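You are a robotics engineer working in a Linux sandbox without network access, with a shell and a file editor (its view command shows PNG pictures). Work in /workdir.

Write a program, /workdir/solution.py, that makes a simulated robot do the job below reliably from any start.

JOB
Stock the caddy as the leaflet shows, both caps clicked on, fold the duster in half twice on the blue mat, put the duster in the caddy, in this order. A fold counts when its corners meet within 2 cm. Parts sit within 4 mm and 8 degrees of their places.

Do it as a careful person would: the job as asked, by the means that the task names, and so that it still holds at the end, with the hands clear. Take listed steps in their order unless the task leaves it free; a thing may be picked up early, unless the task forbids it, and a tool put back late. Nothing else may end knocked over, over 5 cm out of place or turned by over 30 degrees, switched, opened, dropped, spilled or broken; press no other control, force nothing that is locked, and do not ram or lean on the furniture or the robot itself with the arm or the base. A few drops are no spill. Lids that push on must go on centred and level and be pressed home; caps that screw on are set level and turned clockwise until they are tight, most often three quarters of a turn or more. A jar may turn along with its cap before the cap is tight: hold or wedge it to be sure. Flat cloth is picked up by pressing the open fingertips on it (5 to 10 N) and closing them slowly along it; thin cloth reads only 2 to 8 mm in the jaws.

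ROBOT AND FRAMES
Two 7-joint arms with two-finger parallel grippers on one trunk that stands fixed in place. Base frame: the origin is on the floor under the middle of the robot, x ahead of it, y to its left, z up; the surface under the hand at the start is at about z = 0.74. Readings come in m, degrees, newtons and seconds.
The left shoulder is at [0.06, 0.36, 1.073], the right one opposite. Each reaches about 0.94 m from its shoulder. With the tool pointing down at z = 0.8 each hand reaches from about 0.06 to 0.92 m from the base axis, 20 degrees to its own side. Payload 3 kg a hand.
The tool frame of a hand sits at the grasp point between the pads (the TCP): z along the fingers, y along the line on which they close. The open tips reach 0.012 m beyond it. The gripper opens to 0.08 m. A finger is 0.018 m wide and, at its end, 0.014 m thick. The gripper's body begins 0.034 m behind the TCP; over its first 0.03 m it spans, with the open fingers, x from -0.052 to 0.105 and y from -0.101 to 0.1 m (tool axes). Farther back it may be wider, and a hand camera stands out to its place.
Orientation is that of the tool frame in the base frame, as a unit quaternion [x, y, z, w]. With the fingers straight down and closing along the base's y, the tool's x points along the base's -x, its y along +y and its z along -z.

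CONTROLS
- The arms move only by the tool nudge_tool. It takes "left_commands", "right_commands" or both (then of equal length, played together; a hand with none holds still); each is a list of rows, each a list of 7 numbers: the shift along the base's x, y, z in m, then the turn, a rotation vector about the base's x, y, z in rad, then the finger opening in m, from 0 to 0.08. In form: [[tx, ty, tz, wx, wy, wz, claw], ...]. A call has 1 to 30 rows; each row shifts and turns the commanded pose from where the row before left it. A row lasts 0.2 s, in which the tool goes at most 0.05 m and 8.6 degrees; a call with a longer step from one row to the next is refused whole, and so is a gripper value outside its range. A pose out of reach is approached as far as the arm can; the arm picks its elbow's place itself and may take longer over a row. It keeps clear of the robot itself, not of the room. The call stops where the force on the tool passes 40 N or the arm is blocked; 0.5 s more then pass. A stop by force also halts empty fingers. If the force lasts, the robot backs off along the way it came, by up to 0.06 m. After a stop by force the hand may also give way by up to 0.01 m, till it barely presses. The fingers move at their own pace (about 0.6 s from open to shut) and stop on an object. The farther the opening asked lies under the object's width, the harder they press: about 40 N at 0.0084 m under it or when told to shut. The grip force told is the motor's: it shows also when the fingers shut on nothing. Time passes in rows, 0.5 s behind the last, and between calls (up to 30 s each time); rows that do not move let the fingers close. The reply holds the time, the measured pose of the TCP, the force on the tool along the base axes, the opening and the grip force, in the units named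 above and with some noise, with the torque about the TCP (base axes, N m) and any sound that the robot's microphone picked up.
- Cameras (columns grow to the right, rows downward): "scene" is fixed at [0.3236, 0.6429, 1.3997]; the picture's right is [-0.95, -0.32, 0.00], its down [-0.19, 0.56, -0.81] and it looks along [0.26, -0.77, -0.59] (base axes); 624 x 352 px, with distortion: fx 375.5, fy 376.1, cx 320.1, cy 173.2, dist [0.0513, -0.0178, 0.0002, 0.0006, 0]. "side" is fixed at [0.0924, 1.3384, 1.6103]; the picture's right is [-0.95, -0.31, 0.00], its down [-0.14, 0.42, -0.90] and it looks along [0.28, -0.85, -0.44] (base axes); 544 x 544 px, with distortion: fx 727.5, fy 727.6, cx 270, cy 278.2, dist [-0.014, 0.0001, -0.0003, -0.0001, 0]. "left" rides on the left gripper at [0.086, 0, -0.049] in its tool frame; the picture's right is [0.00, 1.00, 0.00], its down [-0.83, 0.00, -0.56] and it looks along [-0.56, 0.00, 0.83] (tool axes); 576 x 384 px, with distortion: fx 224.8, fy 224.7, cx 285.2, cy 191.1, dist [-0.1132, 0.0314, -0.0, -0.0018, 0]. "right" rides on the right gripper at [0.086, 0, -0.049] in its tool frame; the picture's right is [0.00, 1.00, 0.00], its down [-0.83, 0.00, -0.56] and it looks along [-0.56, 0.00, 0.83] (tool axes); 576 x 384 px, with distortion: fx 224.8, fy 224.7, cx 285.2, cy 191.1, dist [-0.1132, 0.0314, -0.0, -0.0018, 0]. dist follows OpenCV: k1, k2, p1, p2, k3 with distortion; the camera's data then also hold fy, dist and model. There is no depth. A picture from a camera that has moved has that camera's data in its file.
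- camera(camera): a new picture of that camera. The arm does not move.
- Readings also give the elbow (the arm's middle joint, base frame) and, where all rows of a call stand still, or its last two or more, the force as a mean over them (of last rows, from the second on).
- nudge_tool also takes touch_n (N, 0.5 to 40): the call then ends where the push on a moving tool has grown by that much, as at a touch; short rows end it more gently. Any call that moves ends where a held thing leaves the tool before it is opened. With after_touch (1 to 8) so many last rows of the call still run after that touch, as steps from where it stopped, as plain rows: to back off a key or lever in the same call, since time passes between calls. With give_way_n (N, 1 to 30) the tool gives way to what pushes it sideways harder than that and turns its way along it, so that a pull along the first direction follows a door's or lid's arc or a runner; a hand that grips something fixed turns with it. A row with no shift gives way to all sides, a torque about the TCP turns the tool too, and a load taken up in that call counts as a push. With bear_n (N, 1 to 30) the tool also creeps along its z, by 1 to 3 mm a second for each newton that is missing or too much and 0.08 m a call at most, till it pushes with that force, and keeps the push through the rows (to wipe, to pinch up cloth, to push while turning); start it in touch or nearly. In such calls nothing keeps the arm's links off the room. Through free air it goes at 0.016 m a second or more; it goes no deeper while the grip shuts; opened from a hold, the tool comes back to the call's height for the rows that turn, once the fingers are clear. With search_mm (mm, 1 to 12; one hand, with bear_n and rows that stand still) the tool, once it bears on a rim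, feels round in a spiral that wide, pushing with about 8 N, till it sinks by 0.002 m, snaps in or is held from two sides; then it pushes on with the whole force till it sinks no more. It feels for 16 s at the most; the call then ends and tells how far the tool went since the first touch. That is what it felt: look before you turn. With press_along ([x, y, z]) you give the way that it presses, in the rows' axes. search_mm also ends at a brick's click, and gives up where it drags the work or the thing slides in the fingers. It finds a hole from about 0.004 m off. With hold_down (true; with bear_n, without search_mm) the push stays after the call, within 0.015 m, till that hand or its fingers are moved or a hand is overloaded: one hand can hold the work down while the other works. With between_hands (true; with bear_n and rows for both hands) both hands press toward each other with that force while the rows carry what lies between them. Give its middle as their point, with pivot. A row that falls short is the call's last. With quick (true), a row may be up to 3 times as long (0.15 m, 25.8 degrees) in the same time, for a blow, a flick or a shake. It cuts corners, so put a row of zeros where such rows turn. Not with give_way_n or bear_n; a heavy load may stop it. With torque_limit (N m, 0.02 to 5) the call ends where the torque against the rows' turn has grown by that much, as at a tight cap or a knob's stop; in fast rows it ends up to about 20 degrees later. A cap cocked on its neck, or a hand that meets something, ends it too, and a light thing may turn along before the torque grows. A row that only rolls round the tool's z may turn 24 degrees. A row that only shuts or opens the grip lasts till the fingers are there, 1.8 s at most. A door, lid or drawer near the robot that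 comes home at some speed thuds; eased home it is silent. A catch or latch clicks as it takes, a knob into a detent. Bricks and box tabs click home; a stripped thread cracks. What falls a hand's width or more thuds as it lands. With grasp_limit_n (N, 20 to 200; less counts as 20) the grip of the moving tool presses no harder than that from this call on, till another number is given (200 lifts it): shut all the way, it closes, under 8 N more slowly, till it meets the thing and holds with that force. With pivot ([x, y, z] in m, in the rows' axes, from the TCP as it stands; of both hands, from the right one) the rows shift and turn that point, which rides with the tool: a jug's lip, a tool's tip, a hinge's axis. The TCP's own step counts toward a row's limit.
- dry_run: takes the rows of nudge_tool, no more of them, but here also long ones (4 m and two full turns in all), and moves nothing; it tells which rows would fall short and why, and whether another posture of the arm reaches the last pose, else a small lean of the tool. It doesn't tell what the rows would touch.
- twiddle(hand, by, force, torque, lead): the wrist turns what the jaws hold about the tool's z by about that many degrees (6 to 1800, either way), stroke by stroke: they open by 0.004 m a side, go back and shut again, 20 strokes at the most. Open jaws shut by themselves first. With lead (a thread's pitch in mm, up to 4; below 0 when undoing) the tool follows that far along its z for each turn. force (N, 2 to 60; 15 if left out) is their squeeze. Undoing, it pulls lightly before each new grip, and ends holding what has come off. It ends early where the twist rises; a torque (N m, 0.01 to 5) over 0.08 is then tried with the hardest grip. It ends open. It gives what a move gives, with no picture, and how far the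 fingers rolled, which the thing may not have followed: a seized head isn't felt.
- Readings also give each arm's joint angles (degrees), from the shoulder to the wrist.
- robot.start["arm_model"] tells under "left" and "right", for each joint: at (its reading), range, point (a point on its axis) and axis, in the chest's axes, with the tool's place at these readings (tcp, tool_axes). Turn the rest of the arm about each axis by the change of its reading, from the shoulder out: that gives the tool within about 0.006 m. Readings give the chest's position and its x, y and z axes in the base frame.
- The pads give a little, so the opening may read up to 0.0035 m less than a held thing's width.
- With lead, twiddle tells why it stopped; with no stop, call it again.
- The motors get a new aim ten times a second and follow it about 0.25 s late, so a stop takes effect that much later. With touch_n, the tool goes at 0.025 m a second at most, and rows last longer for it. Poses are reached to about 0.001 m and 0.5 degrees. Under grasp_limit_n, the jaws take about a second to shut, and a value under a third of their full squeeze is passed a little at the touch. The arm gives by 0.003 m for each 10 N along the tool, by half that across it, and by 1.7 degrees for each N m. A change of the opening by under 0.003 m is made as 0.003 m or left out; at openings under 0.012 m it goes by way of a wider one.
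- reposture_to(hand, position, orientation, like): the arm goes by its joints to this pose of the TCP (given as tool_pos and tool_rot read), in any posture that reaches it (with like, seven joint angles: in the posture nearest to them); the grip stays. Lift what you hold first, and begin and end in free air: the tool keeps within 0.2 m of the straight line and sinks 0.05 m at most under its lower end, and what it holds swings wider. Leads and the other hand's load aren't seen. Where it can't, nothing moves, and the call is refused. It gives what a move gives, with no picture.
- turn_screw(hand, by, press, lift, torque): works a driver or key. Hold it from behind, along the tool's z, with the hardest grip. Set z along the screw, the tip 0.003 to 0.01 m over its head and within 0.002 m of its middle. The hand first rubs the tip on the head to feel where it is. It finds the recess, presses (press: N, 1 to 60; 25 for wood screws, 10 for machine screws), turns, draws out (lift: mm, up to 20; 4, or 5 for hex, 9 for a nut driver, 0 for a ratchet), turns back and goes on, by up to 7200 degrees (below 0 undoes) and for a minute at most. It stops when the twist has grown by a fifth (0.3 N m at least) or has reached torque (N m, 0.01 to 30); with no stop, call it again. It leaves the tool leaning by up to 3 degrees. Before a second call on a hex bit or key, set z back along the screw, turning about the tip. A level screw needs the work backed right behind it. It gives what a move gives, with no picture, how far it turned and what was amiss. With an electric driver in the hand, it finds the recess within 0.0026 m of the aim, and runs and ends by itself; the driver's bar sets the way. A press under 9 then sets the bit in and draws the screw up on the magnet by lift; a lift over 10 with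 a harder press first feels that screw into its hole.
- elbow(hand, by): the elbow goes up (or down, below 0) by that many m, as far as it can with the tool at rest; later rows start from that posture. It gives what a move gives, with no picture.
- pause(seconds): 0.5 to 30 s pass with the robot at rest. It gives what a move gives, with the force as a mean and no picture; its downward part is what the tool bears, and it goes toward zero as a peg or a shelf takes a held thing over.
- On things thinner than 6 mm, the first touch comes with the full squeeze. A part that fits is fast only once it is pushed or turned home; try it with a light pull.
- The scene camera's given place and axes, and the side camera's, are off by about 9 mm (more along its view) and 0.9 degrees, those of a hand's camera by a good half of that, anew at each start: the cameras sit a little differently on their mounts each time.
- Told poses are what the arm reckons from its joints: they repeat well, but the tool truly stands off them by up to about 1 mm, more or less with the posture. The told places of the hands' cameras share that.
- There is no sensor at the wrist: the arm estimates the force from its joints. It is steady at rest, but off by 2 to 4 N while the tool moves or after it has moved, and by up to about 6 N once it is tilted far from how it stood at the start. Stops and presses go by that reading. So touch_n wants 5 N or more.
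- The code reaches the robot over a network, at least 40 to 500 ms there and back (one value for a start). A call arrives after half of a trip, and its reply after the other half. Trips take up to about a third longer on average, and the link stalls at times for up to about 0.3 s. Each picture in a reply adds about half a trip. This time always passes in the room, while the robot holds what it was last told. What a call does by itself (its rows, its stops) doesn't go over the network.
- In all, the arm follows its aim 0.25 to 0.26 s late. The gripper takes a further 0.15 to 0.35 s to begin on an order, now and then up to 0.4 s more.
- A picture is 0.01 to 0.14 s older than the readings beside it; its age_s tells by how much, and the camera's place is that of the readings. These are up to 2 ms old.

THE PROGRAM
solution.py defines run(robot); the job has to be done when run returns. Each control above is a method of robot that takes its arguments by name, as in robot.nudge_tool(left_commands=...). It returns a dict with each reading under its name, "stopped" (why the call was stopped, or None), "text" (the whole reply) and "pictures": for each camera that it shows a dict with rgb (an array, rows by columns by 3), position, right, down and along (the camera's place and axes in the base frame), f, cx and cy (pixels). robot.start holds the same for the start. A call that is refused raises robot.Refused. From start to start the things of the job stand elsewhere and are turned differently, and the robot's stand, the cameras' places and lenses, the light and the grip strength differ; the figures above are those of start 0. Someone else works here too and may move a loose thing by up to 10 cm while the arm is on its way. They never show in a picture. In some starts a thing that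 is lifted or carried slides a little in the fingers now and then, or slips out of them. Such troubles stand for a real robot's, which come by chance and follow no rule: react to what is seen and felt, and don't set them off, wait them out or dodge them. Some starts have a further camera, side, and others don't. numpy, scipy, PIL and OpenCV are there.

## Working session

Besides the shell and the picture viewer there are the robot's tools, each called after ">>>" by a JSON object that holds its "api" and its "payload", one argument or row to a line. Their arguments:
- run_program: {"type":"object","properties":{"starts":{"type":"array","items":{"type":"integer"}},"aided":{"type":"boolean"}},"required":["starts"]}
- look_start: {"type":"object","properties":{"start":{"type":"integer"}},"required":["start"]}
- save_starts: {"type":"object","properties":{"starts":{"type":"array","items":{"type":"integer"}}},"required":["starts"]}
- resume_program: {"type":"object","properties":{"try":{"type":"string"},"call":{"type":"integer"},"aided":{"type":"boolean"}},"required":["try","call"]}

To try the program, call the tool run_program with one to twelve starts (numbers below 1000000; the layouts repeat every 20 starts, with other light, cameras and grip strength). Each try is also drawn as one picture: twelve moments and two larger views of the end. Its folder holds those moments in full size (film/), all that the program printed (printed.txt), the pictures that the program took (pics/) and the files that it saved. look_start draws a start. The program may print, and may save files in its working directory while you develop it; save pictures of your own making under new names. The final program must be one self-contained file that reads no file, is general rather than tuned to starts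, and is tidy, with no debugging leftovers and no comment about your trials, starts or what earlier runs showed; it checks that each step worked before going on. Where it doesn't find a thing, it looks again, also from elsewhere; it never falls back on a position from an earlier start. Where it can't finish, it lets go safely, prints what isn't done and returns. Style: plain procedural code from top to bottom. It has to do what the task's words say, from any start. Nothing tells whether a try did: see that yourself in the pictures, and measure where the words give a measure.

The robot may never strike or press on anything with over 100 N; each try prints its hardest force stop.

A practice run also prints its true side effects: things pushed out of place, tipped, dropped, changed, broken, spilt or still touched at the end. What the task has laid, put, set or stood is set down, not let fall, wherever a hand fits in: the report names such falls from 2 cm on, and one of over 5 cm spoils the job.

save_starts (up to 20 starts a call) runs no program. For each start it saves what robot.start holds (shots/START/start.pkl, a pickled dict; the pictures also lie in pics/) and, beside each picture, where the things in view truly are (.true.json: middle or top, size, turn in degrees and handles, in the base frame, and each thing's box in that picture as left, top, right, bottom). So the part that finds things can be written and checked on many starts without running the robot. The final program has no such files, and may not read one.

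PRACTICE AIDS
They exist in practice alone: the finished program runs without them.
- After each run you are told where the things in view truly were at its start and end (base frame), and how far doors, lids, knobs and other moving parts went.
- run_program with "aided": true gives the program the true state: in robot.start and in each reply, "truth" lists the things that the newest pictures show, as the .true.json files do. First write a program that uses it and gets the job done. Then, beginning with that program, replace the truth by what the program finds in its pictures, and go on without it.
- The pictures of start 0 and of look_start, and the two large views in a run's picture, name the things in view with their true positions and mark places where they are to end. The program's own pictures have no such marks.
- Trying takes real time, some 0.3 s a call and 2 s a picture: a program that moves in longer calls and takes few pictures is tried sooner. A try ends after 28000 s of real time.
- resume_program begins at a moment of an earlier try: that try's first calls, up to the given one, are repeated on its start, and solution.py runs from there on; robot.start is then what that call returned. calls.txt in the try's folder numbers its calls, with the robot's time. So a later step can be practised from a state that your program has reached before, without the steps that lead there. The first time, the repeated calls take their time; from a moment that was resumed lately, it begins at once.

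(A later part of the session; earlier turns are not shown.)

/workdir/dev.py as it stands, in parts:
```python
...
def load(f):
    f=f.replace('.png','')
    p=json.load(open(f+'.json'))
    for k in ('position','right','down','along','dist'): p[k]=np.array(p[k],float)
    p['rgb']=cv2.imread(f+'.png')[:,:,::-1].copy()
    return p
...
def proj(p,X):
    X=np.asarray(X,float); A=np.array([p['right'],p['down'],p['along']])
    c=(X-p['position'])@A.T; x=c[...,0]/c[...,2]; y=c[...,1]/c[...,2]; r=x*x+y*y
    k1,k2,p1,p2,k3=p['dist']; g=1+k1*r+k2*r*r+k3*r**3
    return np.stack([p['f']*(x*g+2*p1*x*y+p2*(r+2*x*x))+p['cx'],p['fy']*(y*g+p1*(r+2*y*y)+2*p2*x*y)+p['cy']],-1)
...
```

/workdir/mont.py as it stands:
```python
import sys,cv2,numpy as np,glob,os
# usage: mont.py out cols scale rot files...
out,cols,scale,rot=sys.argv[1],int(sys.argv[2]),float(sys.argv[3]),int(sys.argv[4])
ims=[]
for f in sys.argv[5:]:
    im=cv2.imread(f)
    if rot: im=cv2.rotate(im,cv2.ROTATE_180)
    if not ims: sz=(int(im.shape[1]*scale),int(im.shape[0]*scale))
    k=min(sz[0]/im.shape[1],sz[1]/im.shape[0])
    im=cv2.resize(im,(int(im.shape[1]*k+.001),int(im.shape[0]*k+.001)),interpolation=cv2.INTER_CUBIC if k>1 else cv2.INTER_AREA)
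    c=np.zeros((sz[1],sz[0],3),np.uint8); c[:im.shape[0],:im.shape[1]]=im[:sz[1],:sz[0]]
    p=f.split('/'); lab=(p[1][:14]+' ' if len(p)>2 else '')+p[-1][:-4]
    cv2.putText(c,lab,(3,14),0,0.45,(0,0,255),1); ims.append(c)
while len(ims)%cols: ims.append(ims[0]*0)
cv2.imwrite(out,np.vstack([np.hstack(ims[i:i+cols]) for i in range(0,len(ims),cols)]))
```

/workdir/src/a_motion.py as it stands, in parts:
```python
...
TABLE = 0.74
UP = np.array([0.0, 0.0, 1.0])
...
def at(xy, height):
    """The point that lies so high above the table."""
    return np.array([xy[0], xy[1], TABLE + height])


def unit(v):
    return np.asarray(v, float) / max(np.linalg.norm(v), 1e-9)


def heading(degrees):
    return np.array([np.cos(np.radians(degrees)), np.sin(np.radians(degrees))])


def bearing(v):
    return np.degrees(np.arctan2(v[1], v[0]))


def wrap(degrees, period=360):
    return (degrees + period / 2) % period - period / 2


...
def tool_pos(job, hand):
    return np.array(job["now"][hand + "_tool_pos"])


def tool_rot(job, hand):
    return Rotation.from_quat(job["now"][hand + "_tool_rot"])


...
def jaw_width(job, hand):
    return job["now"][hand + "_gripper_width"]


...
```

>>> {"api": "resume_program", "payload": {
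  "try": "006_start3",
  "call": 122,
  "aided": true
}}

```text
start 3: the program ran to its end; ended at 299 s after 30 calls; force stops 0; side effects: ck cloth is still touched; picture: runs/007_start3/film.png
truly, at the start (base frame, m): screen spray middle [0.723, -0.2, 0.788], turned -55.0 degrees; swab tube middle [0.868, -0.382, 0.775], turned -39.0 degrees; dusting brush middle [0.623, -0.211, 0.777], turned -85.0 degrees; key cleaner middle [0.758, -0.328, 0.78], turned -106.0 degrees; spray cap middle [0.605, -0.152, 0.753], turned 168.0 degrees; tube cap middle [0.56, -0.218, 0.748], turned -87.0 degrees; duster middle [0.589, 0.047, 0.76], its own corners [[0.56, 0.029, 0.741], [0.615, -0.031, 0.741], [0.54, -0.002, 0.757], [0.647, 0.125, 0.748]], 23% lying open; blue mat top [0.747, -0.157, 0.74], turned -90.0 degrees; caddy top [0.542, -0.386, 0.744], turned -90.0 degrees; caddy middle [0.574, -0.386, 0.752], turned -90.0 degrees; postal box lid flap middle [0.602, 0.3, 0.741], turned to 0.0 degrees (shut 90.0, open 0.0); keyboard middle [0.29, -0.708, 1.044], turned -180.0 degrees; postal box lid middle [0.602, 0.397, 0.741], turned to 0.0 degrees (shut 90.0, open 0.0); postal box right lid wing middle [0.49, 0.394, 0.741], turned to 0.0 degrees (shut 90.0, open 0.0); postal box left lid wing middle [0.714, 0.394, 0.741], turned to 0.0 degrees (shut 90.0, open 0.0)
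truly, at the end (base frame, m): screen spray middle [0.666, -0.319, 0.792], turned -45.0 degrees; swab tube middle [0.666, -0.37, 0.779], turned -39.0 degrees; dusting brush middle [0.665, -0.417, 0.781], turned 25.0 degrees; key cleaner middle [0.665, -0.458, 0.784], turned -45.0 degrees; spray cap middle [0.666, -0.319, 0.831], turned 174.0 degrees; tube cap middle [0.666, -0.37, 0.815], turned 38.0 degrees; duster middle [0.598, -0.016, 0.753], its own corners [[0.582, -0.016, 0.743], [0.635, -0.166, 0.751], [0.602, -0.024, 0.741], [0.6, 0.168, 0.758]], 50% lying open; blue mat top [0.747, -0.157, 0.74], turned -90.0 degrees; caddy top [0.542, -0.385, 0.744], turned -90.0 degrees; postal box lid flap middle [0.602, 0.3, 0.741], turned to 0.0 degrees (shut 90.0, open 0.0); postal box lid middle [0.602, 0.397, 0.741], turned to 0.0 degrees (shut 90.0, open 0.0); postal box right lid wing middle [0.49, 0.394, 0.741], turned to 0.0 degrees (shut 90.0, open 0.0); postal box left lid wing middle [0.714, 0.394, 0.741], turned to 0.0 degrees (shut 90.0, open 0.0); caddy middle [0.574, -0.385, 0.752], turned -90.0 degrees; postal box back wall middle [0.602, 0.499, 0.741], turned to -0.0 degrees (shut 90.0, open 0.0); keyboard middle [0.29, -0.708, 1.044], turned -180.0 degrees
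truly, parts that move: postal box lid flap turns from 90 (shut) to 0 (open) degrees: 0 at the start, 0 to 0 on the way, 0 at the end; postal box lid turns from 90 (shut) to 0 (open) degrees: 0 at the start, 0 to 0 on the way, 0 at the end; postal box right lid wing turns from 90 (shut) to 0 (open) degrees: 0 at the start, 0 to 0 on the way, 0 at the end; postal box left lid wing turns from 90 (shut) to 0 (open) degrees: 0 at the start, 0 to 0 on the way, 0 at the end; postal box right back ear turns from 90 (shut) to 0 (open) degrees: 0 at the start, 0 to 0 on the way, 0 at the end; postal box back wall turns from 90 (shut) to 0 (open) degrees: -0 at the start, -0 to -0 on the way, -0 at the end; postal box left back ear turns from 90 (shut) to 0 (open) degrees: 0 at the start, 0 to 0 on the way, 0 at the end
limit 223.4 [0.6002, 0.0505, 1.2199] [-1.1, 0.0, -1.4] 0.0023 6.8  {}
NOTE 229.7 {'left hand out of reach, approached as far as the arm can': 'row 6 (row 6: the arm is stretched; short by 0.009 m and 0.0 degrees)'}
   duster [[0.588, -0.022, 0.741], [0.577, -0.169, 0.743], [0.591, 0.005, 0.741], [0.6, 0.171, 0.757]] 0.43 0.799 {}
   duster [[0.588, -0.022, 0.741], [0.577, -0.169, 0.743], [0.591, 0.005, 0.741], [0.6, 0.17, 0.757]] 0.44 0.799 {}
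NOTE 247.7 {'left hand out of reach, approached as far as the arm can': 'row 6 (row 6: the arm is stretched; short by 0.009 m and 0.0 degrees)'}
   duster [[0.601, -0.038, 0.744], [0.549, -0.121, 0.741], [0.666, -0.042, 0.741], [0.599, 0.171, 0.757]] 0.43 0.773 {}
   duster [[0.601, -0.037, 0.744], [0.549, -0.121, 0.741], [0.666, -0.042, 0.741], [0.599, 0.171, 0.756]] 0.43 0.773 {}
NOTE 265.4 {'left hand out of reach, approached as far as the arm can': 'row 6 (row 6: the arm is stretched; short by 0.01 m and 0.0 degrees)'}
   duster [[0.568, -0.048, 0.759], [0.617, -0.102, 0.741], [0.566, -0.061, 0.76], [0.599, 0.17, 0.757]] 0.41 0.773 {}
   duster [[0.568, -0.048, 0.759], [0.617, -0.102, 0.741], [0.566, -0.061, 0.76], [0.599, 0.17, 0.757]] 0.41 0.773 {}
NOTE 286.9 {'left hand out of reach, approached as far as the arm can': 'row 6 (row 6: joint 7 at its end (1 is at the shoulder); short by 0.016 m and 0.0 degrees)'}
   duster [[0.582, -0.016, 0.743], [0.635, -0.166, 0.751], [0.602, -0.024, 0.741], [0.6, 0.169, 0.758]] 0.5 0.791 {}
   duster [[0.582, -0.016, 0.743], [0.635, -0.166, 0.751], [0.602, -0.024, 0.741], [0.6, 0.168, 0.758]] 0.5 0.791 {}
```

```bash
cd /workdir; d=$(ls -d runs/* | tail -1); python3 mont.py v/a.png 4 0.75 0 $(ls $d/pics/*right.png | tail -4) $(ls $d/pics/*scene.png | tail -4)
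```

```text
(no output)
```

View /workdir/v/a.png

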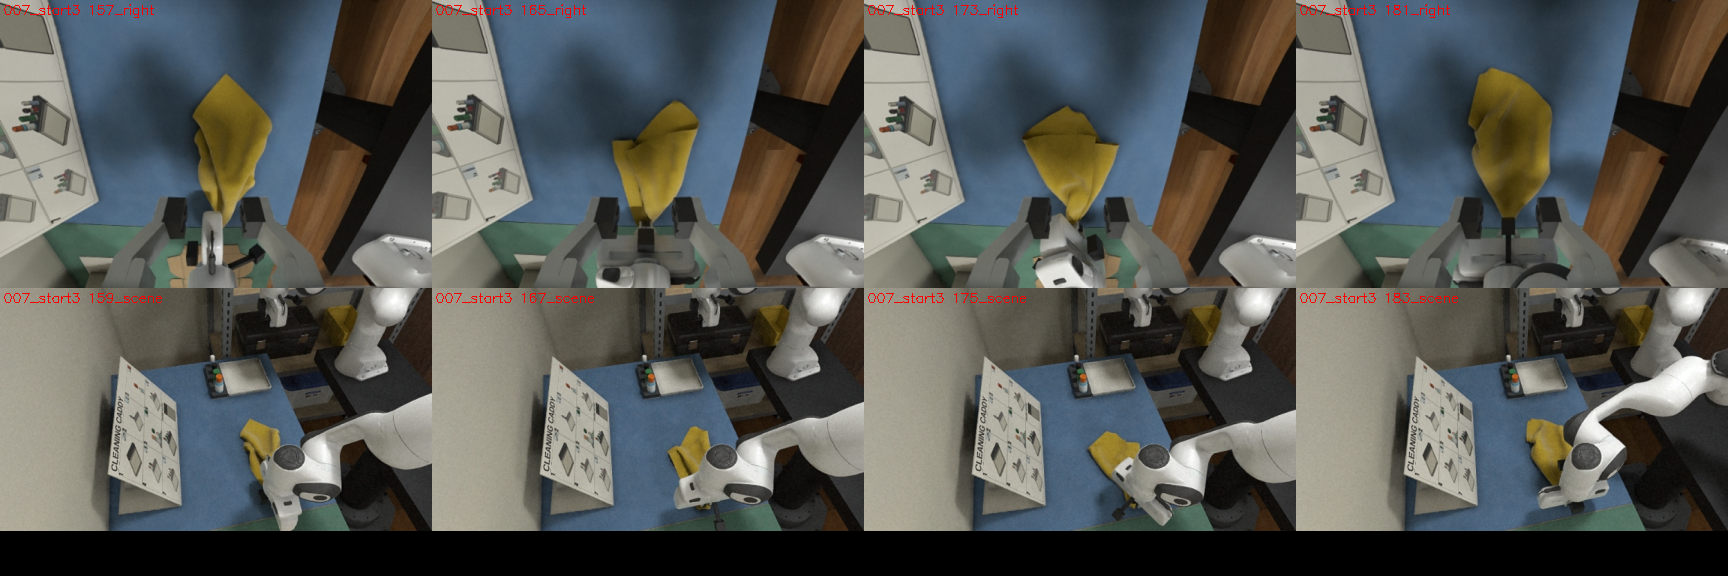

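```bash
cd /workdir
python3 - <<'E'
from dev import *
import pickle
S={}
def samp(p,X):
    uv=proj(p,np.array(X,float)); h,w=p['rgb'].shape[:2]
    if not(3<uv[0]<w-3 and 3<uv[1]<255): return None
    return cv2.getRectSubPix(cv2.GaussianBlur(p['rgb'],(3,3),0.7),(1,1),tuple(uv))[0,0].astype(float)
B={'screen spray':[('teal',.016,.062),('white',.016,.038)],'swab tube':[('green',.013,.042)],'dusting brush':[('red',.01,.022),('black',0,.068)],'key cleaner':[('lav',.009,.035),('white',.0,.072)],'spray cap':[('orange',0,.02)],'tube cap':[('gcap',0,.014)]}
for s in range(20):
  for cam in ('right','left'):
    p=load(f'shots/{s}/pics/000_{cam}'); T={t['name']+('_t' if 'top' in t else ''):t for t in json.load(open(f'shots/{s}/pics/000_{cam}.true.json'))['things']}
    im=cv2.blur(p['rgb'],(3,3)).astype(float); m=(im[...,2]>1.35*im[...,0]+5)&(im[...,2]>1.12*im[...,1])
    mat=np.median(im[m],0)
    add=lambda k,c: S.setdefault(k,[]).append((c,mat)) if c is not None else 0
    for c in im[m][::1500]: add('mat',c)
    y=(im[...,0]>2*im[...,2]+8)&(im[...,1]>0.72*im[...,0])
    for c in im[y][::150]: add('yellow',c)
    if 'caddy_t' in T: add('tray',samp(p,T['caddy_t']['top']))
    if 'caddy' in T:
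        a=np.radians(T['caddy']['yaw']+90); add('block',samp(p,np.array(T['caddy']['centre'])+[.113*np.cos(a),.113*np.sin(a),.012]))
    if 'blue mat_t' in T: add('gmat',samp(p,np.array(T['blue mat_t']['top'])+[-.2,.39,0])); add('floor',samp(p,np.array(T['blue mat_t']['top'])+[-.39,.1,0]))
    for n,bs in B.items():
        if n in T and cam=='right':
            c=np.array(T[n]['centre'][:2]); u=p['position'][:2]-c; u/=np.linalg.norm(u)
            for k,r,z in bs: add(k,samp(p,[*(c+r*u),.74+z]))
img=np.full((700,1400,3),255,np.uint8)
for k,v in S.items():
    c=np.array([a for a,b in v])+4; m=np.array([b for a,b in v])+4
    f=lambda c:np.c_[np.log(c[:,0]/c[:,1]),np.log(c[:,2]/c[:,1])]
    raw=f(c); rel=raw-f(m)+[-0.37,0.30]; L=np.log(c.mean(1)/m.mean(1))
    q=lambda x:np.percentile(x,[10,50,90]).round(2)
    print(k.ljust(7),len(v),'raw',q(raw[:,0]),q(raw[:,1]),'rel',q(rel[:,0]),q(rel[:,1]),'L',q(L))
E
```

```text
mat     1457 raw [-0.3  -0.25 -0.21] [0.16 0.2  0.26] rel [-0.39 -0.37 -0.34] [0.27 0.3  0.31] L [-0.33  0.    0.1 ]
yellow  1192 raw [0.12 0.18 0.28] [-1.11 -0.92 -0.53] rel [0.03 0.06 0.16] [-1.01 -0.82 -0.45] L [-0.41  0.07  0.26]
tray    29 raw [-0.02  0.03  0.07] [-0.16 -0.08 -0.04] rel [-0.1  -0.08 -0.07] [-0.02  0.    0.03] L [0.09 0.3  0.61]
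block   33 raw [-0.08 -0.03  0.02] [-0.04  0.    0.07] rel [-0.16 -0.13 -0.12] [0.08 0.1  0.12] L [-0.86 -0.46 -0.39]
floor   18 raw [0.29 0.32 0.4 ] [-0.61 -0.43 -0.35] rel [0.18 0.22 0.26] [-0.5  -0.34 -0.24] L [-1.01 -0.41 -0.19]
teal    11 raw [-0.44 -0.14 -0.01] [-0.01  0.02  0.12] rel [-0.56 -0.29 -0.13] [0.07 0.15 0.23] L [-0.08  0.02  0.14]
white   19 raw [-0.1  -0.02  0.02] [-0.05  0.01  0.05] rel [-0.19 -0.15 -0.1 ] [0.04 0.1  0.18] L [-0.23  0.22  0.63]
green   9 raw [-0.84 -0.79 -0.38] [-0.45 -0.37 -0.24] rel [-0.93 -0.91 -0.5 ] [-0.36 -0.34 -0.11] L [-0.89 -0.79 -0.54]
red     16 raw [0.79 0.99 1.1 ] [0.01 0.09 0.18] rel [0.67 0.88 0.98] [0.12 0.18 0.3 ] L [-1.12 -0.84 -0.63]
black   13 raw [0.01 0.11 0.13] [-0.14 -0.07 -0.03] rel [-0.1  -0.02  0.  ] [-0.03  0.01  0.07] L [-1.26 -0.87 -0.83]
lav     9 raw [-0.21 -0.15 -0.13] [0.15 0.2  0.25] rel [-0.33 -0.26 -0.24] [0.27 0.29 0.32] L [-0.54 -0.21  0.04]
orange  17 raw [0.6  0.63 0.66] [-0.96 -0.86 -0.66] rel [0.49 0.51 0.53] [-0.85 -0.77 -0.57] L [-0.48  0.13  0.17]
gcap    18 raw [-0.64 -0.58 -0.55] [-0.47 -0.43 -0.33] rel [-0.74 -0.7  -0.67] [-0.36 -0.34 -0.27] L [-0.31 -0.12 -0.05]
gmat    22 raw [-0.35 -0.29 -0.26] [-0.21 -0.17 -0.13] rel [-0.43 -0.41 -0.4 ] [-0.09 -0.07 -0.06] L [-0.4  -0.24 -0.02]
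```

```bash
cd /workdir; cat > src/b_vision.py <<'E'


# ---------------------------------------------------------------- pictures

# log(red / green) and log(blue / green) of each colour, and how far each may stray
TINTS = {
    "blue": (-0.25, 0.20, 0.08, 0.08), "grey": (0.02, -0.05, 0.10, 0.12),
    "teal": (-0.48, 0.08, 0.17, 0.09), "lilac": (-0.14, 0.19, 0.06, 0.09),
    "green": (-0.70, -0.43, 0.27, 0.18), "red": (1.05, 0.08, 0.45, 0.22),
    "orange": (0.68, -0.90, 0.22, 0.40),
}


def make_view(job, camera, picture):
    """A picture with its camera's place and its colours balanced on the blue mat."""
    rgb = picture["rgb"].astype(np.float32)
    logs = np.log(cv2.GaussianBlur(rgb, (0, 0), 1.0) + 4)
    tint = logs[..., ::2] - logs[..., 1:2]
    light = logs.mean(axis=2)
    bluish = (tint[..., 0] < -0.12) & (tint[..., 1] > 0.08)
    if bluish.mean() > 0.04:
        job["balance"][camera] = (np.median(tint[bluish], axis=0) - TINTS["blue"][:2], np.median(light[bluish]))
    cast, mat_light = job["balance"].get(camera, (0.0, np.median(light)))
    tint = (tint - cast).astype(np.float32)
    light = light - mat_light
    masks = {name: 1 / (1 + (((tint[..., 0] - a) / da) ** 2 + ((tint[..., 1] - b) / db) ** 2) ** 2)
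             for name, (a, b, da, db) in TINTS.items()}
    masks["white"] = masks["grey"] * np.clip((light + 0.45) / 0.4, 0, 1)
    masks["dark"] = masks["grey"] * np.clip(-light / 0.25, 0, 1)
    masks["black"] = np.clip((-0.35 - light) / 0.3, 0, 1) * (np.abs(tint - (0.1, -0.05)).max(axis=2) < 0.22)
    told = {"place": np.array(picture["position"], float),
            "axes": np.array([picture["right"], picture["down"], picture["along"]], float)}
    lens = np.array([[picture["f"], 0, picture["cx"]], [0, picture.get("fy", picture["f"]), picture["cy"]], [0, 0, 1]])
    view = {"told": told, "lens": lens, "dist": np.array(picture.get("dist", np.zeros(5)), float),
            "smooth": cv2.GaussianBlur(rgb, (0, 0), 0.7), "tint": tint, "light": light, "masks": masks}
    view = mounted(view, job["mount"][camera])
    masks["seen"] = clear_of_fingers(job, camera, view)
    return view


def mounted(view, mount):
    """The view with its camera shifted (mm) and turned (degrees) on its mount."""
    told = view["told"]
    return {**view, "place": told["place"] + mount[:3] / 1000 @ told["axes"],
            "axes": Rotation.from_rotvec(mount[3:], degrees=True).as_matrix() @ told["axes"]}


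def clear_of_fingers(job, hand, view):
    """1 where the hand's own fingers are not in its camera's way."""
    clear = np.ones(view["light"].shape, np.float32)
    half = jaw_width(job, hand) / 2
    for side in (-1, 1):
        finger = [(x, side * (half + y), z) for x in (-0.011, 0.011)
                  for y, z in ((-0.001, 0.014), (0.016, 0.014), (0.03, -0.04), (-0.001, -0.04))]
        outline = project(view, tool_pos(job, hand) + tool_rot(job, hand).apply(finger))
        cv2.fillConvexPoly(clear, cv2.convexHull(outline.astype(np.int32)), 0)
    return clear


def look(job, hand):
    return make_view(job, hand, job["robot"].camera(camera=hand)["pictures"][hand])


def project(view, points):
    """The pixels of points; those behind or far beside the camera land outside the picture."""
    local = (points - view["place"]) @ view["axes"].T
    depth = np.maximum(local[..., 2], 1e-4)
    x, y = np.clip(local[..., 0] / depth, -3, 3), np.clip(local[..., 1] / depth, -3, 3)
    k1, k2, p1, p2, k3 = view["dist"]
    rr = x * x + y * y
    gain = 1 + rr * (k1 + rr * (k2 + rr * k3))
    lens = view["lens"]
    return np.stack([lens[0, 0] * (x * gain + 2 * p1 * x * y + p2 * (rr + 2 * x * x)) + lens[0, 2],
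                     lens[1, 1] * (y * gain + 2 * p2 * x * y + p1 * (rr + 2 * y * y)) + lens[1, 2]], axis=-1)


def sample(image, pixels):
    """The image's values at a two-dimensional array of pixels, 0 outside it."""
    pixels = pixels.astype(np.float32)
    return np.concatenate([cv2.remap(image, pixels[i:i + 30000], None, cv2.INTER_LINEAR)
                           for i in range(0, len(pixels), 30000)])


def placed(points, poses):
    """Points of a thing (heights from the table) at each of its poses (x, y, yaw)."""
    points, poses = np.asarray(points, float), np.asarray(poses, float)[..., None, :]
    cos, sin = np.cos(np.radians(poses[..., 2])), np.sin(np.radians(poses[..., 2]))
    x = poses[..., 0] + cos * points[:, 0] - sin * points[:, 1]
    y = poses[..., 1] + sin * points[:, 0] + cos * points[:, 1]
    return np.stack([x, y, np.broadcast_to(TABLE + points[:, 2], x.shape)], axis=-1)


def grid(*ranges):
    return np.stack(np.meshgrid(*ranges, indexing="ij"), axis=-1).reshape(-1, len(ranges)).astype(float)


def colour_match(view, pattern, poses):
    """How well a pattern, [(colour, points), ...], shows at each pose, and how much of it is in sight."""
    match, sight = np.ones(len(poses)), np.ones(len(poses))
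    for colour, points in pattern:
        pixels = project(view, placed(points, poses))
        seen = sample(view["masks"]["seen"], pixels)
        shown = sample(view["masks"][colour.removeprefix("not ")], pixels)
        if colour.startswith("not "):
            shown = 1 - shown
        match *= (shown * seen).sum(axis=1) / (seen.sum(axis=1) + 1e-3)
        sight = np.minimum(sight, seen.mean(axis=1))
    return match ** (2 / len(pattern)), sight


def best_pose(rate, middle, span, step, rounds=3):
    """The best rated pose on a grid that is refined round by round, and its rating."""
    middle, span, step = (np.array(v, float) for v in (middle, span, step))
    for _ in range(rounds):
        poses = middle + grid(*[s * np.arange(-round(w / s), round(w / s) + 1) for w, s in zip(span, step)])
        rating = rate(poses)
        near_best = (rating >= 0.99 * rating.max()) & np.all(np.abs(poses - poses[rating.argmax()]) <= 3 * step, axis=1)
        middle, span, step = poses[near_best].mean(axis=0), np.minimum(span, 1.2 * step), 0.4 * step
    return middle, rating.max()


def find_pattern(views, pattern, middle, span, step, rounds=3):
    def rate(poses):
        match, sight = np.array([colour_match(view, pattern, poses) for view in views]).transpose(1, 0, 2)
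        return (match * sight).sum(axis=0) / np.maximum(sight.sum(axis=0), 0.5)
    return best_pose(rate, middle, span, step, rounds)


def nearby_edges(view, points, tangents, visible, reach):
    """For each point of an outline the picture's edge next to it: its pixel, normal and weight."""
    pixels = project(view, points)
    along = project(view, points + 1e-4 * tangents) - pixels
    along /= np.linalg.norm(along, axis=1, keepdims=True) + 1e-12
    normals = along[:, ::-1] * (1, -1)
    steps = np.arange(-reach - 1, reach + 1.01, 0.25)
    lines = pixels[:, None] + steps[:, None] * normals[:, None]
    colours = sum(sample(view["smooth"], lines + k * along[:, None]) for k in (-1.5, 0, 1.5)) / 3
    slope = ndimage.gaussian_filter1d(colours, 2.0, axis=1, order=1, mode="nearest") * 4
    grey = slope.mean(axis=2, keepdims=True)
    strength = np.sqrt(grey[..., 0] ** 2 + 4 * ((slope - grey) ** 2).sum(axis=2))
    peaks = (strength >= np.roll(strength, 1, 1)) & (strength >= np.roll(strength, -1, 1)) & (np.abs(steps) <= reach)
    best = (strength * peaks * np.exp(-0.5 * (steps / reach) ** 2)).argmax(axis=1).clip(1, len(steps) - 2)
    before, top, after = (strength[np.arange(len(best)), best + k] for k in (-1, 0, 1))
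    offset = steps[best] + 0.125 * np.clip((after - before) / np.maximum(2 * top - before - after, 1e-6), -1, 1)
    height, width = view["light"].shape
    inside = np.all((lines[:, [0, -1]] > 2) & (lines[:, [0, -1]] < (width - 3, height - 3)), axis=(1, 2))
    weights = np.clip((top - 1.0) / 3, 0, 1) * peaks.any(axis=1) * inside * visible
    return pixels + offset[:, None] * normals, normals, weights, inside * visible


def fit_outlines(outlines, start, spread, reaches=(5, 3, 2)):
    """Fits values so that outlines(values), [(view, points, tangents, visible), ...], lie on edges.

    Returns the values and the share of the outlines in sight that found an edge."""
    values = start = np.array(start, float)

    def misses(trial):
        return np.concatenate([((project(view, points) - pixels) * normals).sum(axis=1)
                               for (view, points, _, _), (pixels, normals, _, _) in zip(outlines(trial), edges)])

    def costs(scaled):
        miss = misses(start + scaled * spread)
        soft = reach / 4
        return np.append(weights * np.sign(miss) * soft * np.sqrt(np.log1p((miss / soft) ** 2)), 0.5 * scaled)

    for reach in reaches:
        edges = [nearby_edges(*outline, reach) for outline in outlines(values)]
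        weights = np.concatenate([edge[2] for edge in edges])
        values = start + spread * least_squares(costs, (values - start) / spread, method="lm", max_nfev=150).x
    in_sight = sum(edge[3].sum() for edge in edges)
    return values, ((np.abs(misses(values)) < 1.0) & (weights > 0.1)).sum() / max(in_sight, 20)
E
cat > src/c_things.py <<'E'


# ---------------------------------------------------------------- the things on the mat

MAT_SIZE = np.array([0.692, 0.717])
LEAFLET_HALF = 0.21
LEAFLET_RISE = np.array([0.134, 0.0, 0.265])     # from the foot of the board to its top

# The caddy's frame: the middle of the block with the holes, x away from the tray.
BLOCK_HALF = (0.032, 0.092)
BLOCK_TOP = 0.024
FLOOR = 0.004
TRAY_MIDDLE = -0.124
HOLES = [(0.0663, 0.0168), (0.0155, 0.0138), (-0.0306, 0.0108), (-0.0719, 0.0098)]     # y and radius

# In the leaflet's order, lengths in mm. bands: colour, from, to, radius; walls: from, to, radius;
# rings (edges on the near side) and crowns (edges on the far side): height, radius.
PARTS = {
    "screen spray": {
        "hole": 0, "radius": 16, "height": 96, "grip": 64,
        "bands": [("white", 28, 48, 16), ("teal", 55, 67, 16), ("white", 80, 93, 5)],
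        "walls": [(4, 64, 16), (74, 81, 9.5), (84, 94, 6)],
        "rings": [(1, 15.5), (24, 16), (52, 16), (72, 9.5)], "crowns": [(96, 5.3)]},
    "spray cap": {
        "on": "screen spray", "seat": 74, "radius": 12.5, "height": 26, "grip": 17,
        "bands": [("orange", 8, 22, 11), ("orange", 26, 26, -7)],
        "walls": [(2, 24, 12.5)], "rings": [(0, 12.5)], "crowns": [(25.5, 12.1)]},
    "swab tube": {
        "hole": 1, "radius": 13, "height": 71, "grip": 50,
        "bands": [("green", 28, 54, 13), ("white", 64, 70, 6)],
        "walls": [(4, 58, 13), (62, 68, 10)], "rings": [(1, 12.5), (24, 13), (58, 13)], "crowns": []},
    "tube cap": {
        "on": "swab tube", "seat": 62, "radius": 13.5, "height": 17, "grip": 14,
        "bands": [("green", 6, 14, 12), ("green", 17, 17, -8)],
        "walls": [(2, 15, 13.5)], "rings": [(0, 13.5)], "crowns": [(16.5, 13.1)]},
    "dusting brush": {
        "hole": 2, "radius": 10, "height": 75, "grip": 44,
        "bands": [("red", 12, 36, 10), ("black", 56, 70, 8)],
        "walls": [(4, 46, 10)], "rings": [(1, 9.5), (40, 10)], "crowns": []},
    "key cleaner": {
        "hole": 3, "radius": 9, "height": 80, "grip": 58,
        "bands": [("lilac", 22, 52, 9), ("white", 63, 77, 7)],
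        "walls": [(4, 77, 9)], "rings": [(1, 8.5), (58, 9)], "crowns": [(80, 7.7)]},
}


def find_mat(views):
    """The mat's near right corner and its yaw."""
    def border(inset):
        ahead, across = np.linspace(0.03, 0.33, 8), np.linspace(0.03, MAT_SIZE[1] - 0.03, 16)
        return np.vstack([grid(inset, across, 0), grid(ahead, inset, 0), grid(ahead, MAT_SIZE[1] - inset, 0)])

    def pattern(insets):
        return [("blue", border(np.array(insets))), ("not blue", border(-np.array(insets)))]

    rough, _ = find_pattern(views, pattern([0.02]), (0.4, -0.5, 0), (0.36, 0.36, 16), (0.02, 0.02, 4), 1)
    return find_pattern(views, pattern([0.003, 0.008, 0.016]), rough, (0.024, 0.024, 4), (0.006, 0.006, 1), 2)


def on_mat(job, points):
    """Points as distances from the mat's near edge and from its right edge."""
    mat = job["mat"]
    return (np.asarray(points)[..., :2] - mat[:2]) @ np.array([heading(mat[2]), heading(mat[2] + 90)]).T


def mat_point(job, ahead, left):
    return placed([(ahead, left, 0)], job["mat"])[0, :2]


def board_points(across, up):
    return np.array([(0, y, 0) + k * LEAFLET_RISE for y in across for k in up])


def find_leaflet(job, views):
    """The middle of the foot of the leaflet's board, and its yaw."""
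    def pattern(insets):
        insets, across, up = np.array(insets), np.linspace(-0.18, 0.18, 7), (0.05, 0.12, 0.2)
        return [("grey", board_points(across, insets / 0.3)), ("blue", grid(-insets, across, 0)),
                ("grey", board_points(np.append(insets - LEAFLET_HALF, LEAFLET_HALF - insets), up)),
                ("not white", board_points(np.append(-insets - LEAFLET_HALF, LEAFLET_HALF + insets), up))]

    middle = (*mat_point(job, 0.44, 0.38), job["mat"][2])
    rough, _ = find_pattern(views, pattern([0.016]), middle, (0.16, 0.2, 20), (0.015, 0.015, 4), 1)
    return find_pattern(views, pattern([0.002, 0.006, 0.012]), rough, (0.02, 0.02, 4), (0.005, 0.005, 1), 2)


def find_caddy(views, middle, span):
    def pattern(inset):
        x, y = BLOCK_HALF
        back = TRAY_MIDDLE - y
        around = np.vstack([grid(np.linspace(back, x, 6), (-y - inset, y + inset), 0.012),
                            grid((back - inset, x + inset), np.linspace(-y, y, 5), 0.012)])
        return [("dark", grid((inset - x, x - inset), np.linspace(inset - y, y - inset, 5), BLOCK_TOP)),
                ("white", grid(TRAY_MIDDLE + np.array([-0.06, 0, 0.06]), (-0.06, 0, 0.06), FLOOR)),
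                ("not grey", around)]

    rough, _ = find_pattern(views, pattern(0.018), middle, span, (0.02, 0.02, 12), 2)
    return find_pattern(views, pattern(0.01) + pattern(0.004), rough, (0.012, 0.012, 6), (0.004, 0.004, 2), 2)


def hidden_by_parts(job, view, points, but=None):
    """Which points lie behind one of the standing parts."""
    hidden = np.zeros(len(points), bool)
    rays = view["place"] - points
    for name, (foot, _) in job["parts"].items():
        if name != but:
            share = np.clip(((foot - points)[:, :2] * rays[:, :2]).sum(1) / (rays[:, :2] ** 2).sum(1), 0, 1)
            limit = (foot[2] + PARTS[name]["height"] / 1000 - points[:, 2]) / rays[:, 2]
            nearest = points + np.minimum(share, limit)[:, None] * rays
            gap = np.linalg.norm((nearest - foot)[:, :2], axis=1)
            hidden |= (limit > 0) & (gap < PARTS[name]["radius"] / 1000 + 0.003)
    return hidden


def caddy_outline(view, pose):
    """The rims of the holes and those edges of the block that stand against the mat."""
    turn = np.linspace(0, 2 * np.pi, 24, endpoint=False)
    ring = np.c_[np.cos(turn), np.sin(turn), 0 * turn]
    x, y = BLOCK_HALF
    points = [(0, middle, BLOCK_TOP) + radius * ring for middle, radius in HOLES]
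    outward = [ring] * len(HOLES)
    for edge, normal in ((grid(x, np.linspace(0.008 - y, y - 0.008, 24), BLOCK_TOP), (1, 0, 0)),
                         (grid(np.linspace(0.008 - x, x - 0.008, 10), y, BLOCK_TOP), (0, 1, 0)),
                         (grid(np.linspace(0.008 - x, x - 0.008, 10), -y, BLOCK_TOP), (0, -1, 0))):
        points.append(edge)
        outward.append(np.tile(normal, (len(edge), 1)))
    points = placed(np.vstack(points), pose)
    outward = Rotation.from_euler("z", pose[2], degrees=True).apply(np.vstack(outward))
    visible = ((view["place"] - points) * outward).sum(axis=1) < -0.01
    visible[:len(HOLES) * len(turn)] = True
    return view, points, np.cross(UP, outward), visible


def unhidden(job, outline, but=None):
    """Which points of an outline neither the fingers nor other parts cover."""
    view, points = outline[:2]
    return (sample(view["masks"]["seen"], project(view, points)[None])[0] > 0.5) & ~hidden_by_parts(job, view, points, but)


def fit_caddy(job, views, pose, mount=None):
    """The caddy's exact pose; given a mount, that of the camera is fitted along and follows the pose."""
    clear = [caddy_outline(view, pose)[3] & unhidden(job, caddy_outline(view, pose)) for view in views]

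    def outlines(values):
        return [(*caddy_outline(view if mount is None else mounted(view, values[3:]), values[:3])[:3], visible)
                for view, visible in zip(views, clear)]

    if mount is None:
        return fit_outlines(outlines, pose, np.array([0.01, 0.01, 5]))
    return fit_outlines(outlines, [*pose, *mount], np.array([0.01, 0.01, 5, 4, 4, 4, 0.4, 0.4, 0.4]), (10, 7, 4, 2, 2))


def part_pattern(name, lowest=0):
    """Where the colours of a standing part show to a camera that lies toward x."""
    pattern = []
    for colour, low, high, radius in PARTS[name]["bands"]:
        pattern.append((colour, [(*radius / 1000 * heading(turn), z / 1000)
                                 for z in np.linspace(max(low, lowest), high, 3) for turn in (-35, 0, 35)]))
    colour, low, high, _ = PARTS[name]["bands"][1]
    beside = PARTS[name]["radius"] / 1000 + 0.009
    return pattern + [("not " + colour, grid(0, (-beside, beside), (low / 1000, high / 1000)))]


def rate_standing(views, name, poses, lift=0.0):
    """How much the views look like the part standing at each pose, and how many of them can tell."""
    pattern = [(colour, np.add(points, lift * UP)) for colour, points in part_pattern(name, 26 if lift == FLOOR else 0)]
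    total, count = np.zeros(len(poses)), np.zeros(len(poses))
    for view in views:
        toward = view["place"][:2] - poses[:, :2]
        match, sight = colour_match(view, pattern, np.c_[poses[:, :2], bearing(toward.T)])
        slant = np.linalg.norm(toward, axis=1) / (view["place"][2] - TABLE)
        weight = (sight > 0.95) * (1.0 if "on" in PARTS[name] else np.clip((slant - 0.15) / 0.15, 0, 1))
        total, count = total + match * weight, count + weight
    return total / np.maximum(count, min(len(views), 2)), count


def find_standing(job, views, name, middle, span):
    def rate(poses):
        inside = np.all((on_mat(job, poses) > 0) & (on_mat(job, poses) < MAT_SIZE), axis=1)
        rating = np.zeros(len(poses))
        if inside.any():
            rating[inside] = rate_standing(views, name, poses[inside])[0]
        return rating

    pose, rating = best_pose(rate, (*middle[:2], 0), (span, span, 0), (0.006, 0.006, 1))
    return at(pose, 0), rating


def part_outline(view, name, foot, axis):
    """The outline of a round part and the edges between its colours."""
    part = PARTS[name]
    toward = view["place"] - foot
    toward = toward - (toward @ axis) * axis
    front = unit(toward)
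    side = np.cross(axis, front)
    points, tangents = [], []

    def horizon(radius):
        return np.arccos(min(radius / 1000 / np.linalg.norm(toward), 0.95))

    def add(heights, radius, turns, upright):
        heights, turns = np.broadcast_arrays(heights, turns)
        outward = np.outer(np.cos(turns), front) + np.outer(np.sin(turns), side)
        points.append(foot + (np.outer(heights, axis) + radius * outward) / 1000)
        tangents.append(np.tile(axis, (len(turns), 1)) if upright else np.cross(axis, outward))

    for low, high, radius in part["walls"]:
        for sign in (-1, 1):
            add(np.linspace(low, high, (high - low) // 3 + 2), radius, sign * horizon(radius), True)
    for height, radius in part["rings"]:
        add(height, radius, np.linspace(-0.85, 0.85, 13) * horizon(radius), False)
    for height, radius in part["crowns"]:
        add(height, radius, np.pi + np.linspace(-0.8, 0.8, 13) * (np.pi - horizon(radius)), False)
    return view, np.vstack(points), np.vstack(tangents)


def fit_standing(job, views, name, foot, above=0.0):
    """The exact foot of a standing part, from as much of it as shows above a height."""
    first = [part_outline(view, name, foot, UP) for view in views]
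    clear = [unhidden(job, outline, name) & (outline[1][:, 2] >= TABLE + above - 1e-6) for outline in first]
    xy, share = fit_outlines(
        lambda xy: [(*part_outline(view, name, np.append(xy, foot[2]), UP), seen) for view, seen in zip(views, clear)],
        foot[:2], np.array([0.005, 0.005]))
    return np.append(xy, foot[2]), share
E
cat >> dev.py <<'E'
import types,pickle
from scipy.spatial.transform import Rotation
def lib(*names):
    m=types.ModuleType('m'); src=''.join(open(f).read() for f in sorted(glob.glob('src/[a-s]_*.py')))
    open('/tmp/lib.py','w').write(src); exec(compile(src,'/tmp/lib.py','exec'),m.__dict__); return m
_A=np.array([[0,1,0],[-0.827,0,-0.5622],[-0.5622,0,0.827]])
def newjob(): return {'now':{},'balance':{},'mount':{'left':np.zeros(6),'right':np.zeros(6)},'parts':{}}
def view_of(S,job,f,w=0.08):
    p=load(f); h='left' if 'left' in f else 'right'
    Rm=Rotation.from_matrix(np.array([p['right'],p['down'],p['along']]).T@_A)
    job['now'].update({h+'_tool_pos':p['position']-Rm.apply([0.0855,0,-0.0488]),h+'_tool_rot':Rm.as_quat(),h+'_gripper_width':w})
    v=S.make_view(job,h,p); v['rgb']=p['rgb']; return v
def truths(s):
    T={}
    for f in glob.glob(f'shots/{s}/pics/*.true.json'):
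        for t in json.load(open(f))['things']: T[t['name']+('_t' if 'top' in t else '')]=t
    return T
np.set_printoptions(precision=4,suppress=True,linewidth=200)
E
cat > t1.py <<'E'
from dev import *
import time
S=lib()
for s in range(20):
    job=newjob(); T=truths(s); t0=time.time()
    V=[view_of(S,job,f'shots/{s}/pics/000_{c}') for c in ('right','left')]
    job['mat'],q=S.find_mat(V); e=job['mat']-[*(np.array(T['blue mat_t']['top'][:2])-S.MAT_SIZE/2),0]
    o=f'{s} mat {(e*[1e3,1e3,1]).round()} {q:.2f}'
    c,q=S.find_caddy(V,(*S.mat_point(job,0.25,0.2),0),(0.24,0.24,180)); y=T['caddy']['yaw']+90
    e=c-[*(np.array(T['caddy']['centre'][:2])+0.092*S.heading(y)),y]; e[2]=S.wrap(e[2]); o+=f' cad {(e*[1e3,1e3,1]).round()} {q:.2f}'
    l,q=S.find_leaflet(job,V); o+=f' leaf {q:.2f}'
    if 'caddy leaflet' in T:
        y=T['caddy leaflet']['yaw']+90; o+=str(((l-[*(np.array(T['caddy leaflet']['centre'][:2])-0.0965*S.heading(y)),y])*[1e3,1e3,1]).round())
    for n in S.PARTS:
        f,q=S.find_standing(job,V,n,S.mat_point(job,0.3,0.3),0.3); o+=' |%d %.2f'%(1e3*np.linalg.norm(f[:2]-T[n]['centre'][:2]),q)
    print(o,'t%.0f'%(time.time()-t0),S.on_mat(job,l).round(2))
E
python3 t1.py
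```

```text
0 mat [-1.  1. -0.] 0.76 cad [-7.  8. -0.] 0.63 leaf 0.64 |4 0.51 |5 0.56 |8 0.23 |2 0.71 |3 0.72 |5 0.78 t1 [0.44 0.41]
1 mat [-1. -2.  0.] 0.93 cad [ 0.  2. -2.] 0.63 leaf 0.66[5. 1. 2.] |10 0.40 |4 0.54 |9 0.71 |4 0.57 |8 0.82 |9 0.48 t1 [0.44 0.47]
2 mat [ 0. -1.  0.] 0.80 cad [2. 0. 0.] 0.62 leaf 0.56 |7 0.62 |1 0.57 |18 0.41 |0 0.57 |1 0.43 |164 0.28 t1 [0.41 0.47]
3 mat [-5. -2. -0.] 0.88 cad [-8. -6. -5.] 0.66 leaf 0.53 |6 0.41 |5 0.52 |9 0.68 |3 0.66 |3 0.83 |4 0.76 t1 [0.47 0.42]
4 mat [309.   4.  -1.] 0.49 cad [ 154. -152.   92.] 0.25 leaf 0.26[173. 194. -13.] |368 0.14 |380 0.01 |7 0.38 |401 0.40 |9 0.55 |7 0.85 t1 [0.32 0.51]
5 mat [ 7. -3. -1.] 0.72 cad [ 4.  2. -1.] 0.66 leaf 0.65[-3. -5. -2.] |17 0.28 |12 0.60 |9 0.60 |274 0.49 |6 0.42 |10 0.32 t1 [0.36 0.4 ]
6 mat [-3. -9.  0.] 0.72 cad [-6. -6.  0.] 0.65 leaf 0.41 |7 0.45 |8 0.48 |11 0.57 |9 0.49 |13 0.49 |67 0.20 t1 [0.43 0.36]
7 mat [2. 6. 0.] 0.86 cad [-0.  7. -0.] 0.69 leaf 0.62[ 6.  3. -2.] |23 0.44 |2 0.70 |5 0.72 |3 0.44 |9 0.41 |252 0.21 t1 [0.47 0.33]
8 mat [-6.  1.  0.] 0.95 cad [-3.  5. -1.] 0.71 leaf 0.65 |2 0.40 |6 0.73 |4 0.51 |5 0.75 |6 0.93 |137 0.16 t1 [0.42 0.36]
9 mat [-1.  5.  0.] 0.73 cad [-2.  9. -0.] 0.68 leaf 0.52 |21 0.38 |8 0.62 |225 0.03 |9 0.59 |6 0.66 |8 0.73 t1 [0.47 0.31]
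10 mat [-9. -4. -0.] 0.91 cad [-11.  -3.  -2.] 0.77 leaf 0.65[-2. -3. -0.] |12 0.65 |2 0.42 |6 0.51 |7 0.59 |7 0.42 |2 0.80 t1 [0.42 0.44]
11 mat [-11.  -4.  -0.] 0.82 cad [-4. -4.  0.] 0.72 leaf 0.60[-3. -3.  2.] |5 0.46 |6 0.42 |1 0.71 |5 0.51 |0 0.75 |2 0.80 t1 [0.45 0.4 ]
12 mat [-2. -2. -0.] 0.93 cad [-2. -2.  0.] 0.76 leaf 0.59 |14 0.42 |1 0.36 |4 0.70 |2 0.68 |5 0.77 |7 0.78 t1 [0.44 0.33]
13 mat [-1. -3.  0.] 0.77 cad [-3. -0. -0.] 0.57 leaf 0.47 |400 0.10 |4 0.29 |357 0.03 |3 0.62 |5 0.75 |1 0.29 t1 [0.47 0.25]
14 mat [-1. -4.  1.] 0.87 cad [-7. -2.  1.] 0.69 leaf 0.58 |3 0.56 |19 0.46 |7 0.39 |207 0.49 |15 0.49 |5 0.62 t1 [0.44 0.39]
15 mat [-5. -3.  0.] 0.79 cad [-3.  1. -2.] 0.73 leaf 0.56[ 1. -1. -0.] |25 0.37 |3 0.73 |0 0.51 |4 0.50 |2 0.83 |5 0.81 t1 [0.44 0.38]
16 mat [-5. -1. -1.] 0.72 cad [-5.  4.  1.] 0.58 leaf 0.58 |18 0.43 |5 0.57 |4 0.43 |333 0.49 |6 0.45 |65 0.32 t1 [0.47 0.27]
17 mat [-1. -1. -0.] 0.87 cad [-3. -3. -1.] 0.73 leaf 0.56 |7 0.40 |7 0.69 |7 0.42 |7 0.68 |6 0.68 |5 0.87 t1 [0.46 0.26]
18 mat [1. 2. 0.] 0.82 cad [-0.  6. -1.] 0.88 leaf 0.57 |9 0.64 |7 0.38 |5 0.47 |5 0.59 |5 0.59 |6 0.74 t1 [0.44 0.39]
19 mat [-12.  -6.  -0.] 0.78 cad [-16.  -5.   1.] 0.62 leaf 0.54 |1 0.49 |1 0.45 |3 0.52 |168 0.50 |1 0.83 |2 0.79 t1 [0.46 0.38]
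```

```bash
cd /workdir; python3 - <<'E'
import re
s=open('src/c_things.py').read()
s=s.replace('''    return pattern + [("not " + colour, grid(0, (-beside, beside), (low / 1000, high / 1000)))]''','''    return pattern + [("not " + colour, grid(0, y, (low / 1000, high / 1000))) for y in (-beside, beside)]''')
s=s.replace('''    colour, low, high, _ = PARTS[name]["bands"][1]
''','''    colour, low, high, _ = PARTS[name]["bands"][0]
''')
s=s.replace('[("white", 28, 48, 16), ("teal", 55, 67, 16),','[("teal", 55, 67, 16), ("white", 28, 48, 16),')
open('src/c_things.py','w').write(s)
E
cat > t2.py <<'E'
from dev import *
import time
S=lib()
job=newjob(); T=truths(3)
fs=sorted(glob.glob('runs/005_start3/pics/*_right.png'))
V=[view_of(S,job,f) for f in fs[:7]]
job['mat'],q=S.find_mat(V)
c,q=S.find_caddy(V[:1],(*S.mat_point(job,0.25,0.2),0),(0.24,0.24,180)); print(c,q)
t0=time.time()
v,q=S.fit_caddy(job,V[1:],c,np.zeros(6)); print(v,q,time.time()-t0)
for k in range(1,7):
    print(S.fit_caddy(job,V[1:k]+V[k+1:],v[:3],v[3:]))
job['mount']['right']=v[3:]; V=[S.mounted(x,v[3:]) for x in V]
for x in V: print(S.fit_caddy(job,[x],v[:3]))
o=[]
for i,n in enumerate(S.PARTS):
    f,q=S.find_standing(job,V,n,S.mat_point(job,0.3,0.3),0.3); print(n,T[n]['centre'],f,round(q,2))
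    for k in (0,1):
        x=view_of(S,job,fs[7+7*i+k],S.PARTS[n]['radius']/500+0.02)
        f,q=S.find_standing(job,[x],n,f,0.03); g,sh=S.fit_standing(job,[x],n,f); print('    ',f,round(q,2),g,round(sh,2))
        im=cv2.resize(x['rgb'],None,fx=3,fy=3,interpolation=cv2.INTER_CUBIC); im=(255*(im/255.)**0.7).astype(np.uint8)
        for u in (S.project(x,S.part_outline(x,n,g,S.UP)[1])+.5)*3: cv2.circle(im,tuple(u.astype(int)),1,(255,255,0),-1)
        if k: o.append(cv2.rotate(im,cv2.ROTATE_180)[0:680,730:1010])
cv2.imwrite('v/a.png',np.hstack(o)[:,:,::-1])
E
python3 t2.py
```

```text
[ 0.6585 -0.3902 -0.04  ] 0.7660431930089042
[ 0.6658 -0.3858  0.0633 -0.7162  0.4128 -0.3754  0.3435 -0.4874  0.0919] 0.988173455978975 0.7574000358581543
(array([ 0.6658, -0.3858,  0.0721, -0.5842,  0.6329, -0.278 ,  0.279 , -0.4437,  0.1138]), np.float64(0.9903536977491961))
(array([ 0.6658, -0.3858,  0.0737, -0.7523,  0.504 , -0.3197,  0.3275, -0.4918,  0.0949]), np.float64(0.9857594936708861))
(array([ 0.6658, -0.3858,  0.0781, -0.8277,  0.5602, -0.3929,  0.3206, -0.5156,  0.0808]), np.float64(0.9871382636655949))
(array([ 0.6658, -0.3859, -0.0513, -0.5085,  0.1741, -0.3145,  0.403 , -0.41  ,  0.0099]), np.float64(0.9856))
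(array([ 0.6659, -0.3858,  0.1439, -0.5249,  0.4872, -0.222 ,  0.3369, -0.4675,  0.1728]), np.float64(0.9873417721518988))
(array([ 0.6658, -0.3859,  0.1662, -0.6441,  0.4806, -0.3412,  0.3242, -0.4733,  0.1986]), np.float64(0.9911373707533235))
(array([ 0.6663, -0.386 ,  0.1033]), np.float64(0.9642857142857143))
(array([ 0.6657, -0.3859,  0.0719]), np.float64(0.9857142857142858))
(array([ 0.6658, -0.3858,  0.0762]), np.float64(1.0))
(array([ 0.6659, -0.3859,  0.0546]), np.float64(1.0))
(array([ 0.6657, -0.3857,  0.1112]), np.float64(0.9854014598540146))
(array([ 0.6657, -0.3859,  0.0437]), np.float64(0.9846153846153847))
(array([ 0.6659, -0.3859,  0.0601]), np.float64(0.9529411764705882))
screen spray [0.723, -0.2, 0.788] [ 0.7275 -0.1932  0.74  ] 0.6
     [ 0.7293 -0.1986  0.74  ] 0.78 [ 0.7286 -0.1997  0.74  ] 0.43
     [ 0.7019 -0.2129  0.74  ] 0.12 [ 0.7027 -0.2139  0.74  ] 0.13
spray cap [0.605, -0.152, 0.753] [ 0.604  -0.1522  0.74  ] 0.46
     [ 0.6059 -0.1503  0.74  ] 0.83 [ 0.6048 -0.1517  0.74  ] 1.0
     [ 0.61   -0.1374  0.74  ] 0.03 [ 0.606  -0.1472  0.74  ] 0.32
swab tube [0.868, -0.382, 0.775] [ 0.873  -0.3809  0.74  ] 0.84
     [ 0.8694 -0.3819  0.74  ] 0.85 [ 0.8688 -0.3818  0.74  ] 0.78
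     [ 0.8706 -0.3814  0.74  ] 0.95 [ 0.8695 -0.3821  0.74  ] 0.49
tube cap [0.56, -0.218, 0.748] [ 0.5598 -0.2184  0.74  ] 0.63
     [ 0.5603 -0.2172  0.74  ] 0.83 [ 0.5604 -0.2181  0.74  ] 1.0
     [ 0.5309 -0.2015  0.74  ] 0.07 [ 0.5335 -0.202   0.74  ] 0.05
dusting brush [0.623, -0.211, 0.777] [ 0.6224 -0.2122  0.74  ] 0.89
     [ 0.6226 -0.2107  0.74  ] 0.98 [ 0.623  -0.2112  0.74  ] 0.91
     [ 0.6075 -0.2028  0.74  ] 0.48 [ 0.6074 -0.2038  0.74  ] 0.34
key cleaner [0.758, -0.328, 0.78] [ 0.7567 -0.3256  0.74  ] 0.87
     [ 0.7567 -0.3251  0.74  ] 0.83 [ 0.758  -0.3276  0.74  ] 0.95
     [ 0.7783 -0.3155  0.74  ] 0.65 [ 0.7581 -0.3274  0.74  ] 0.82
```

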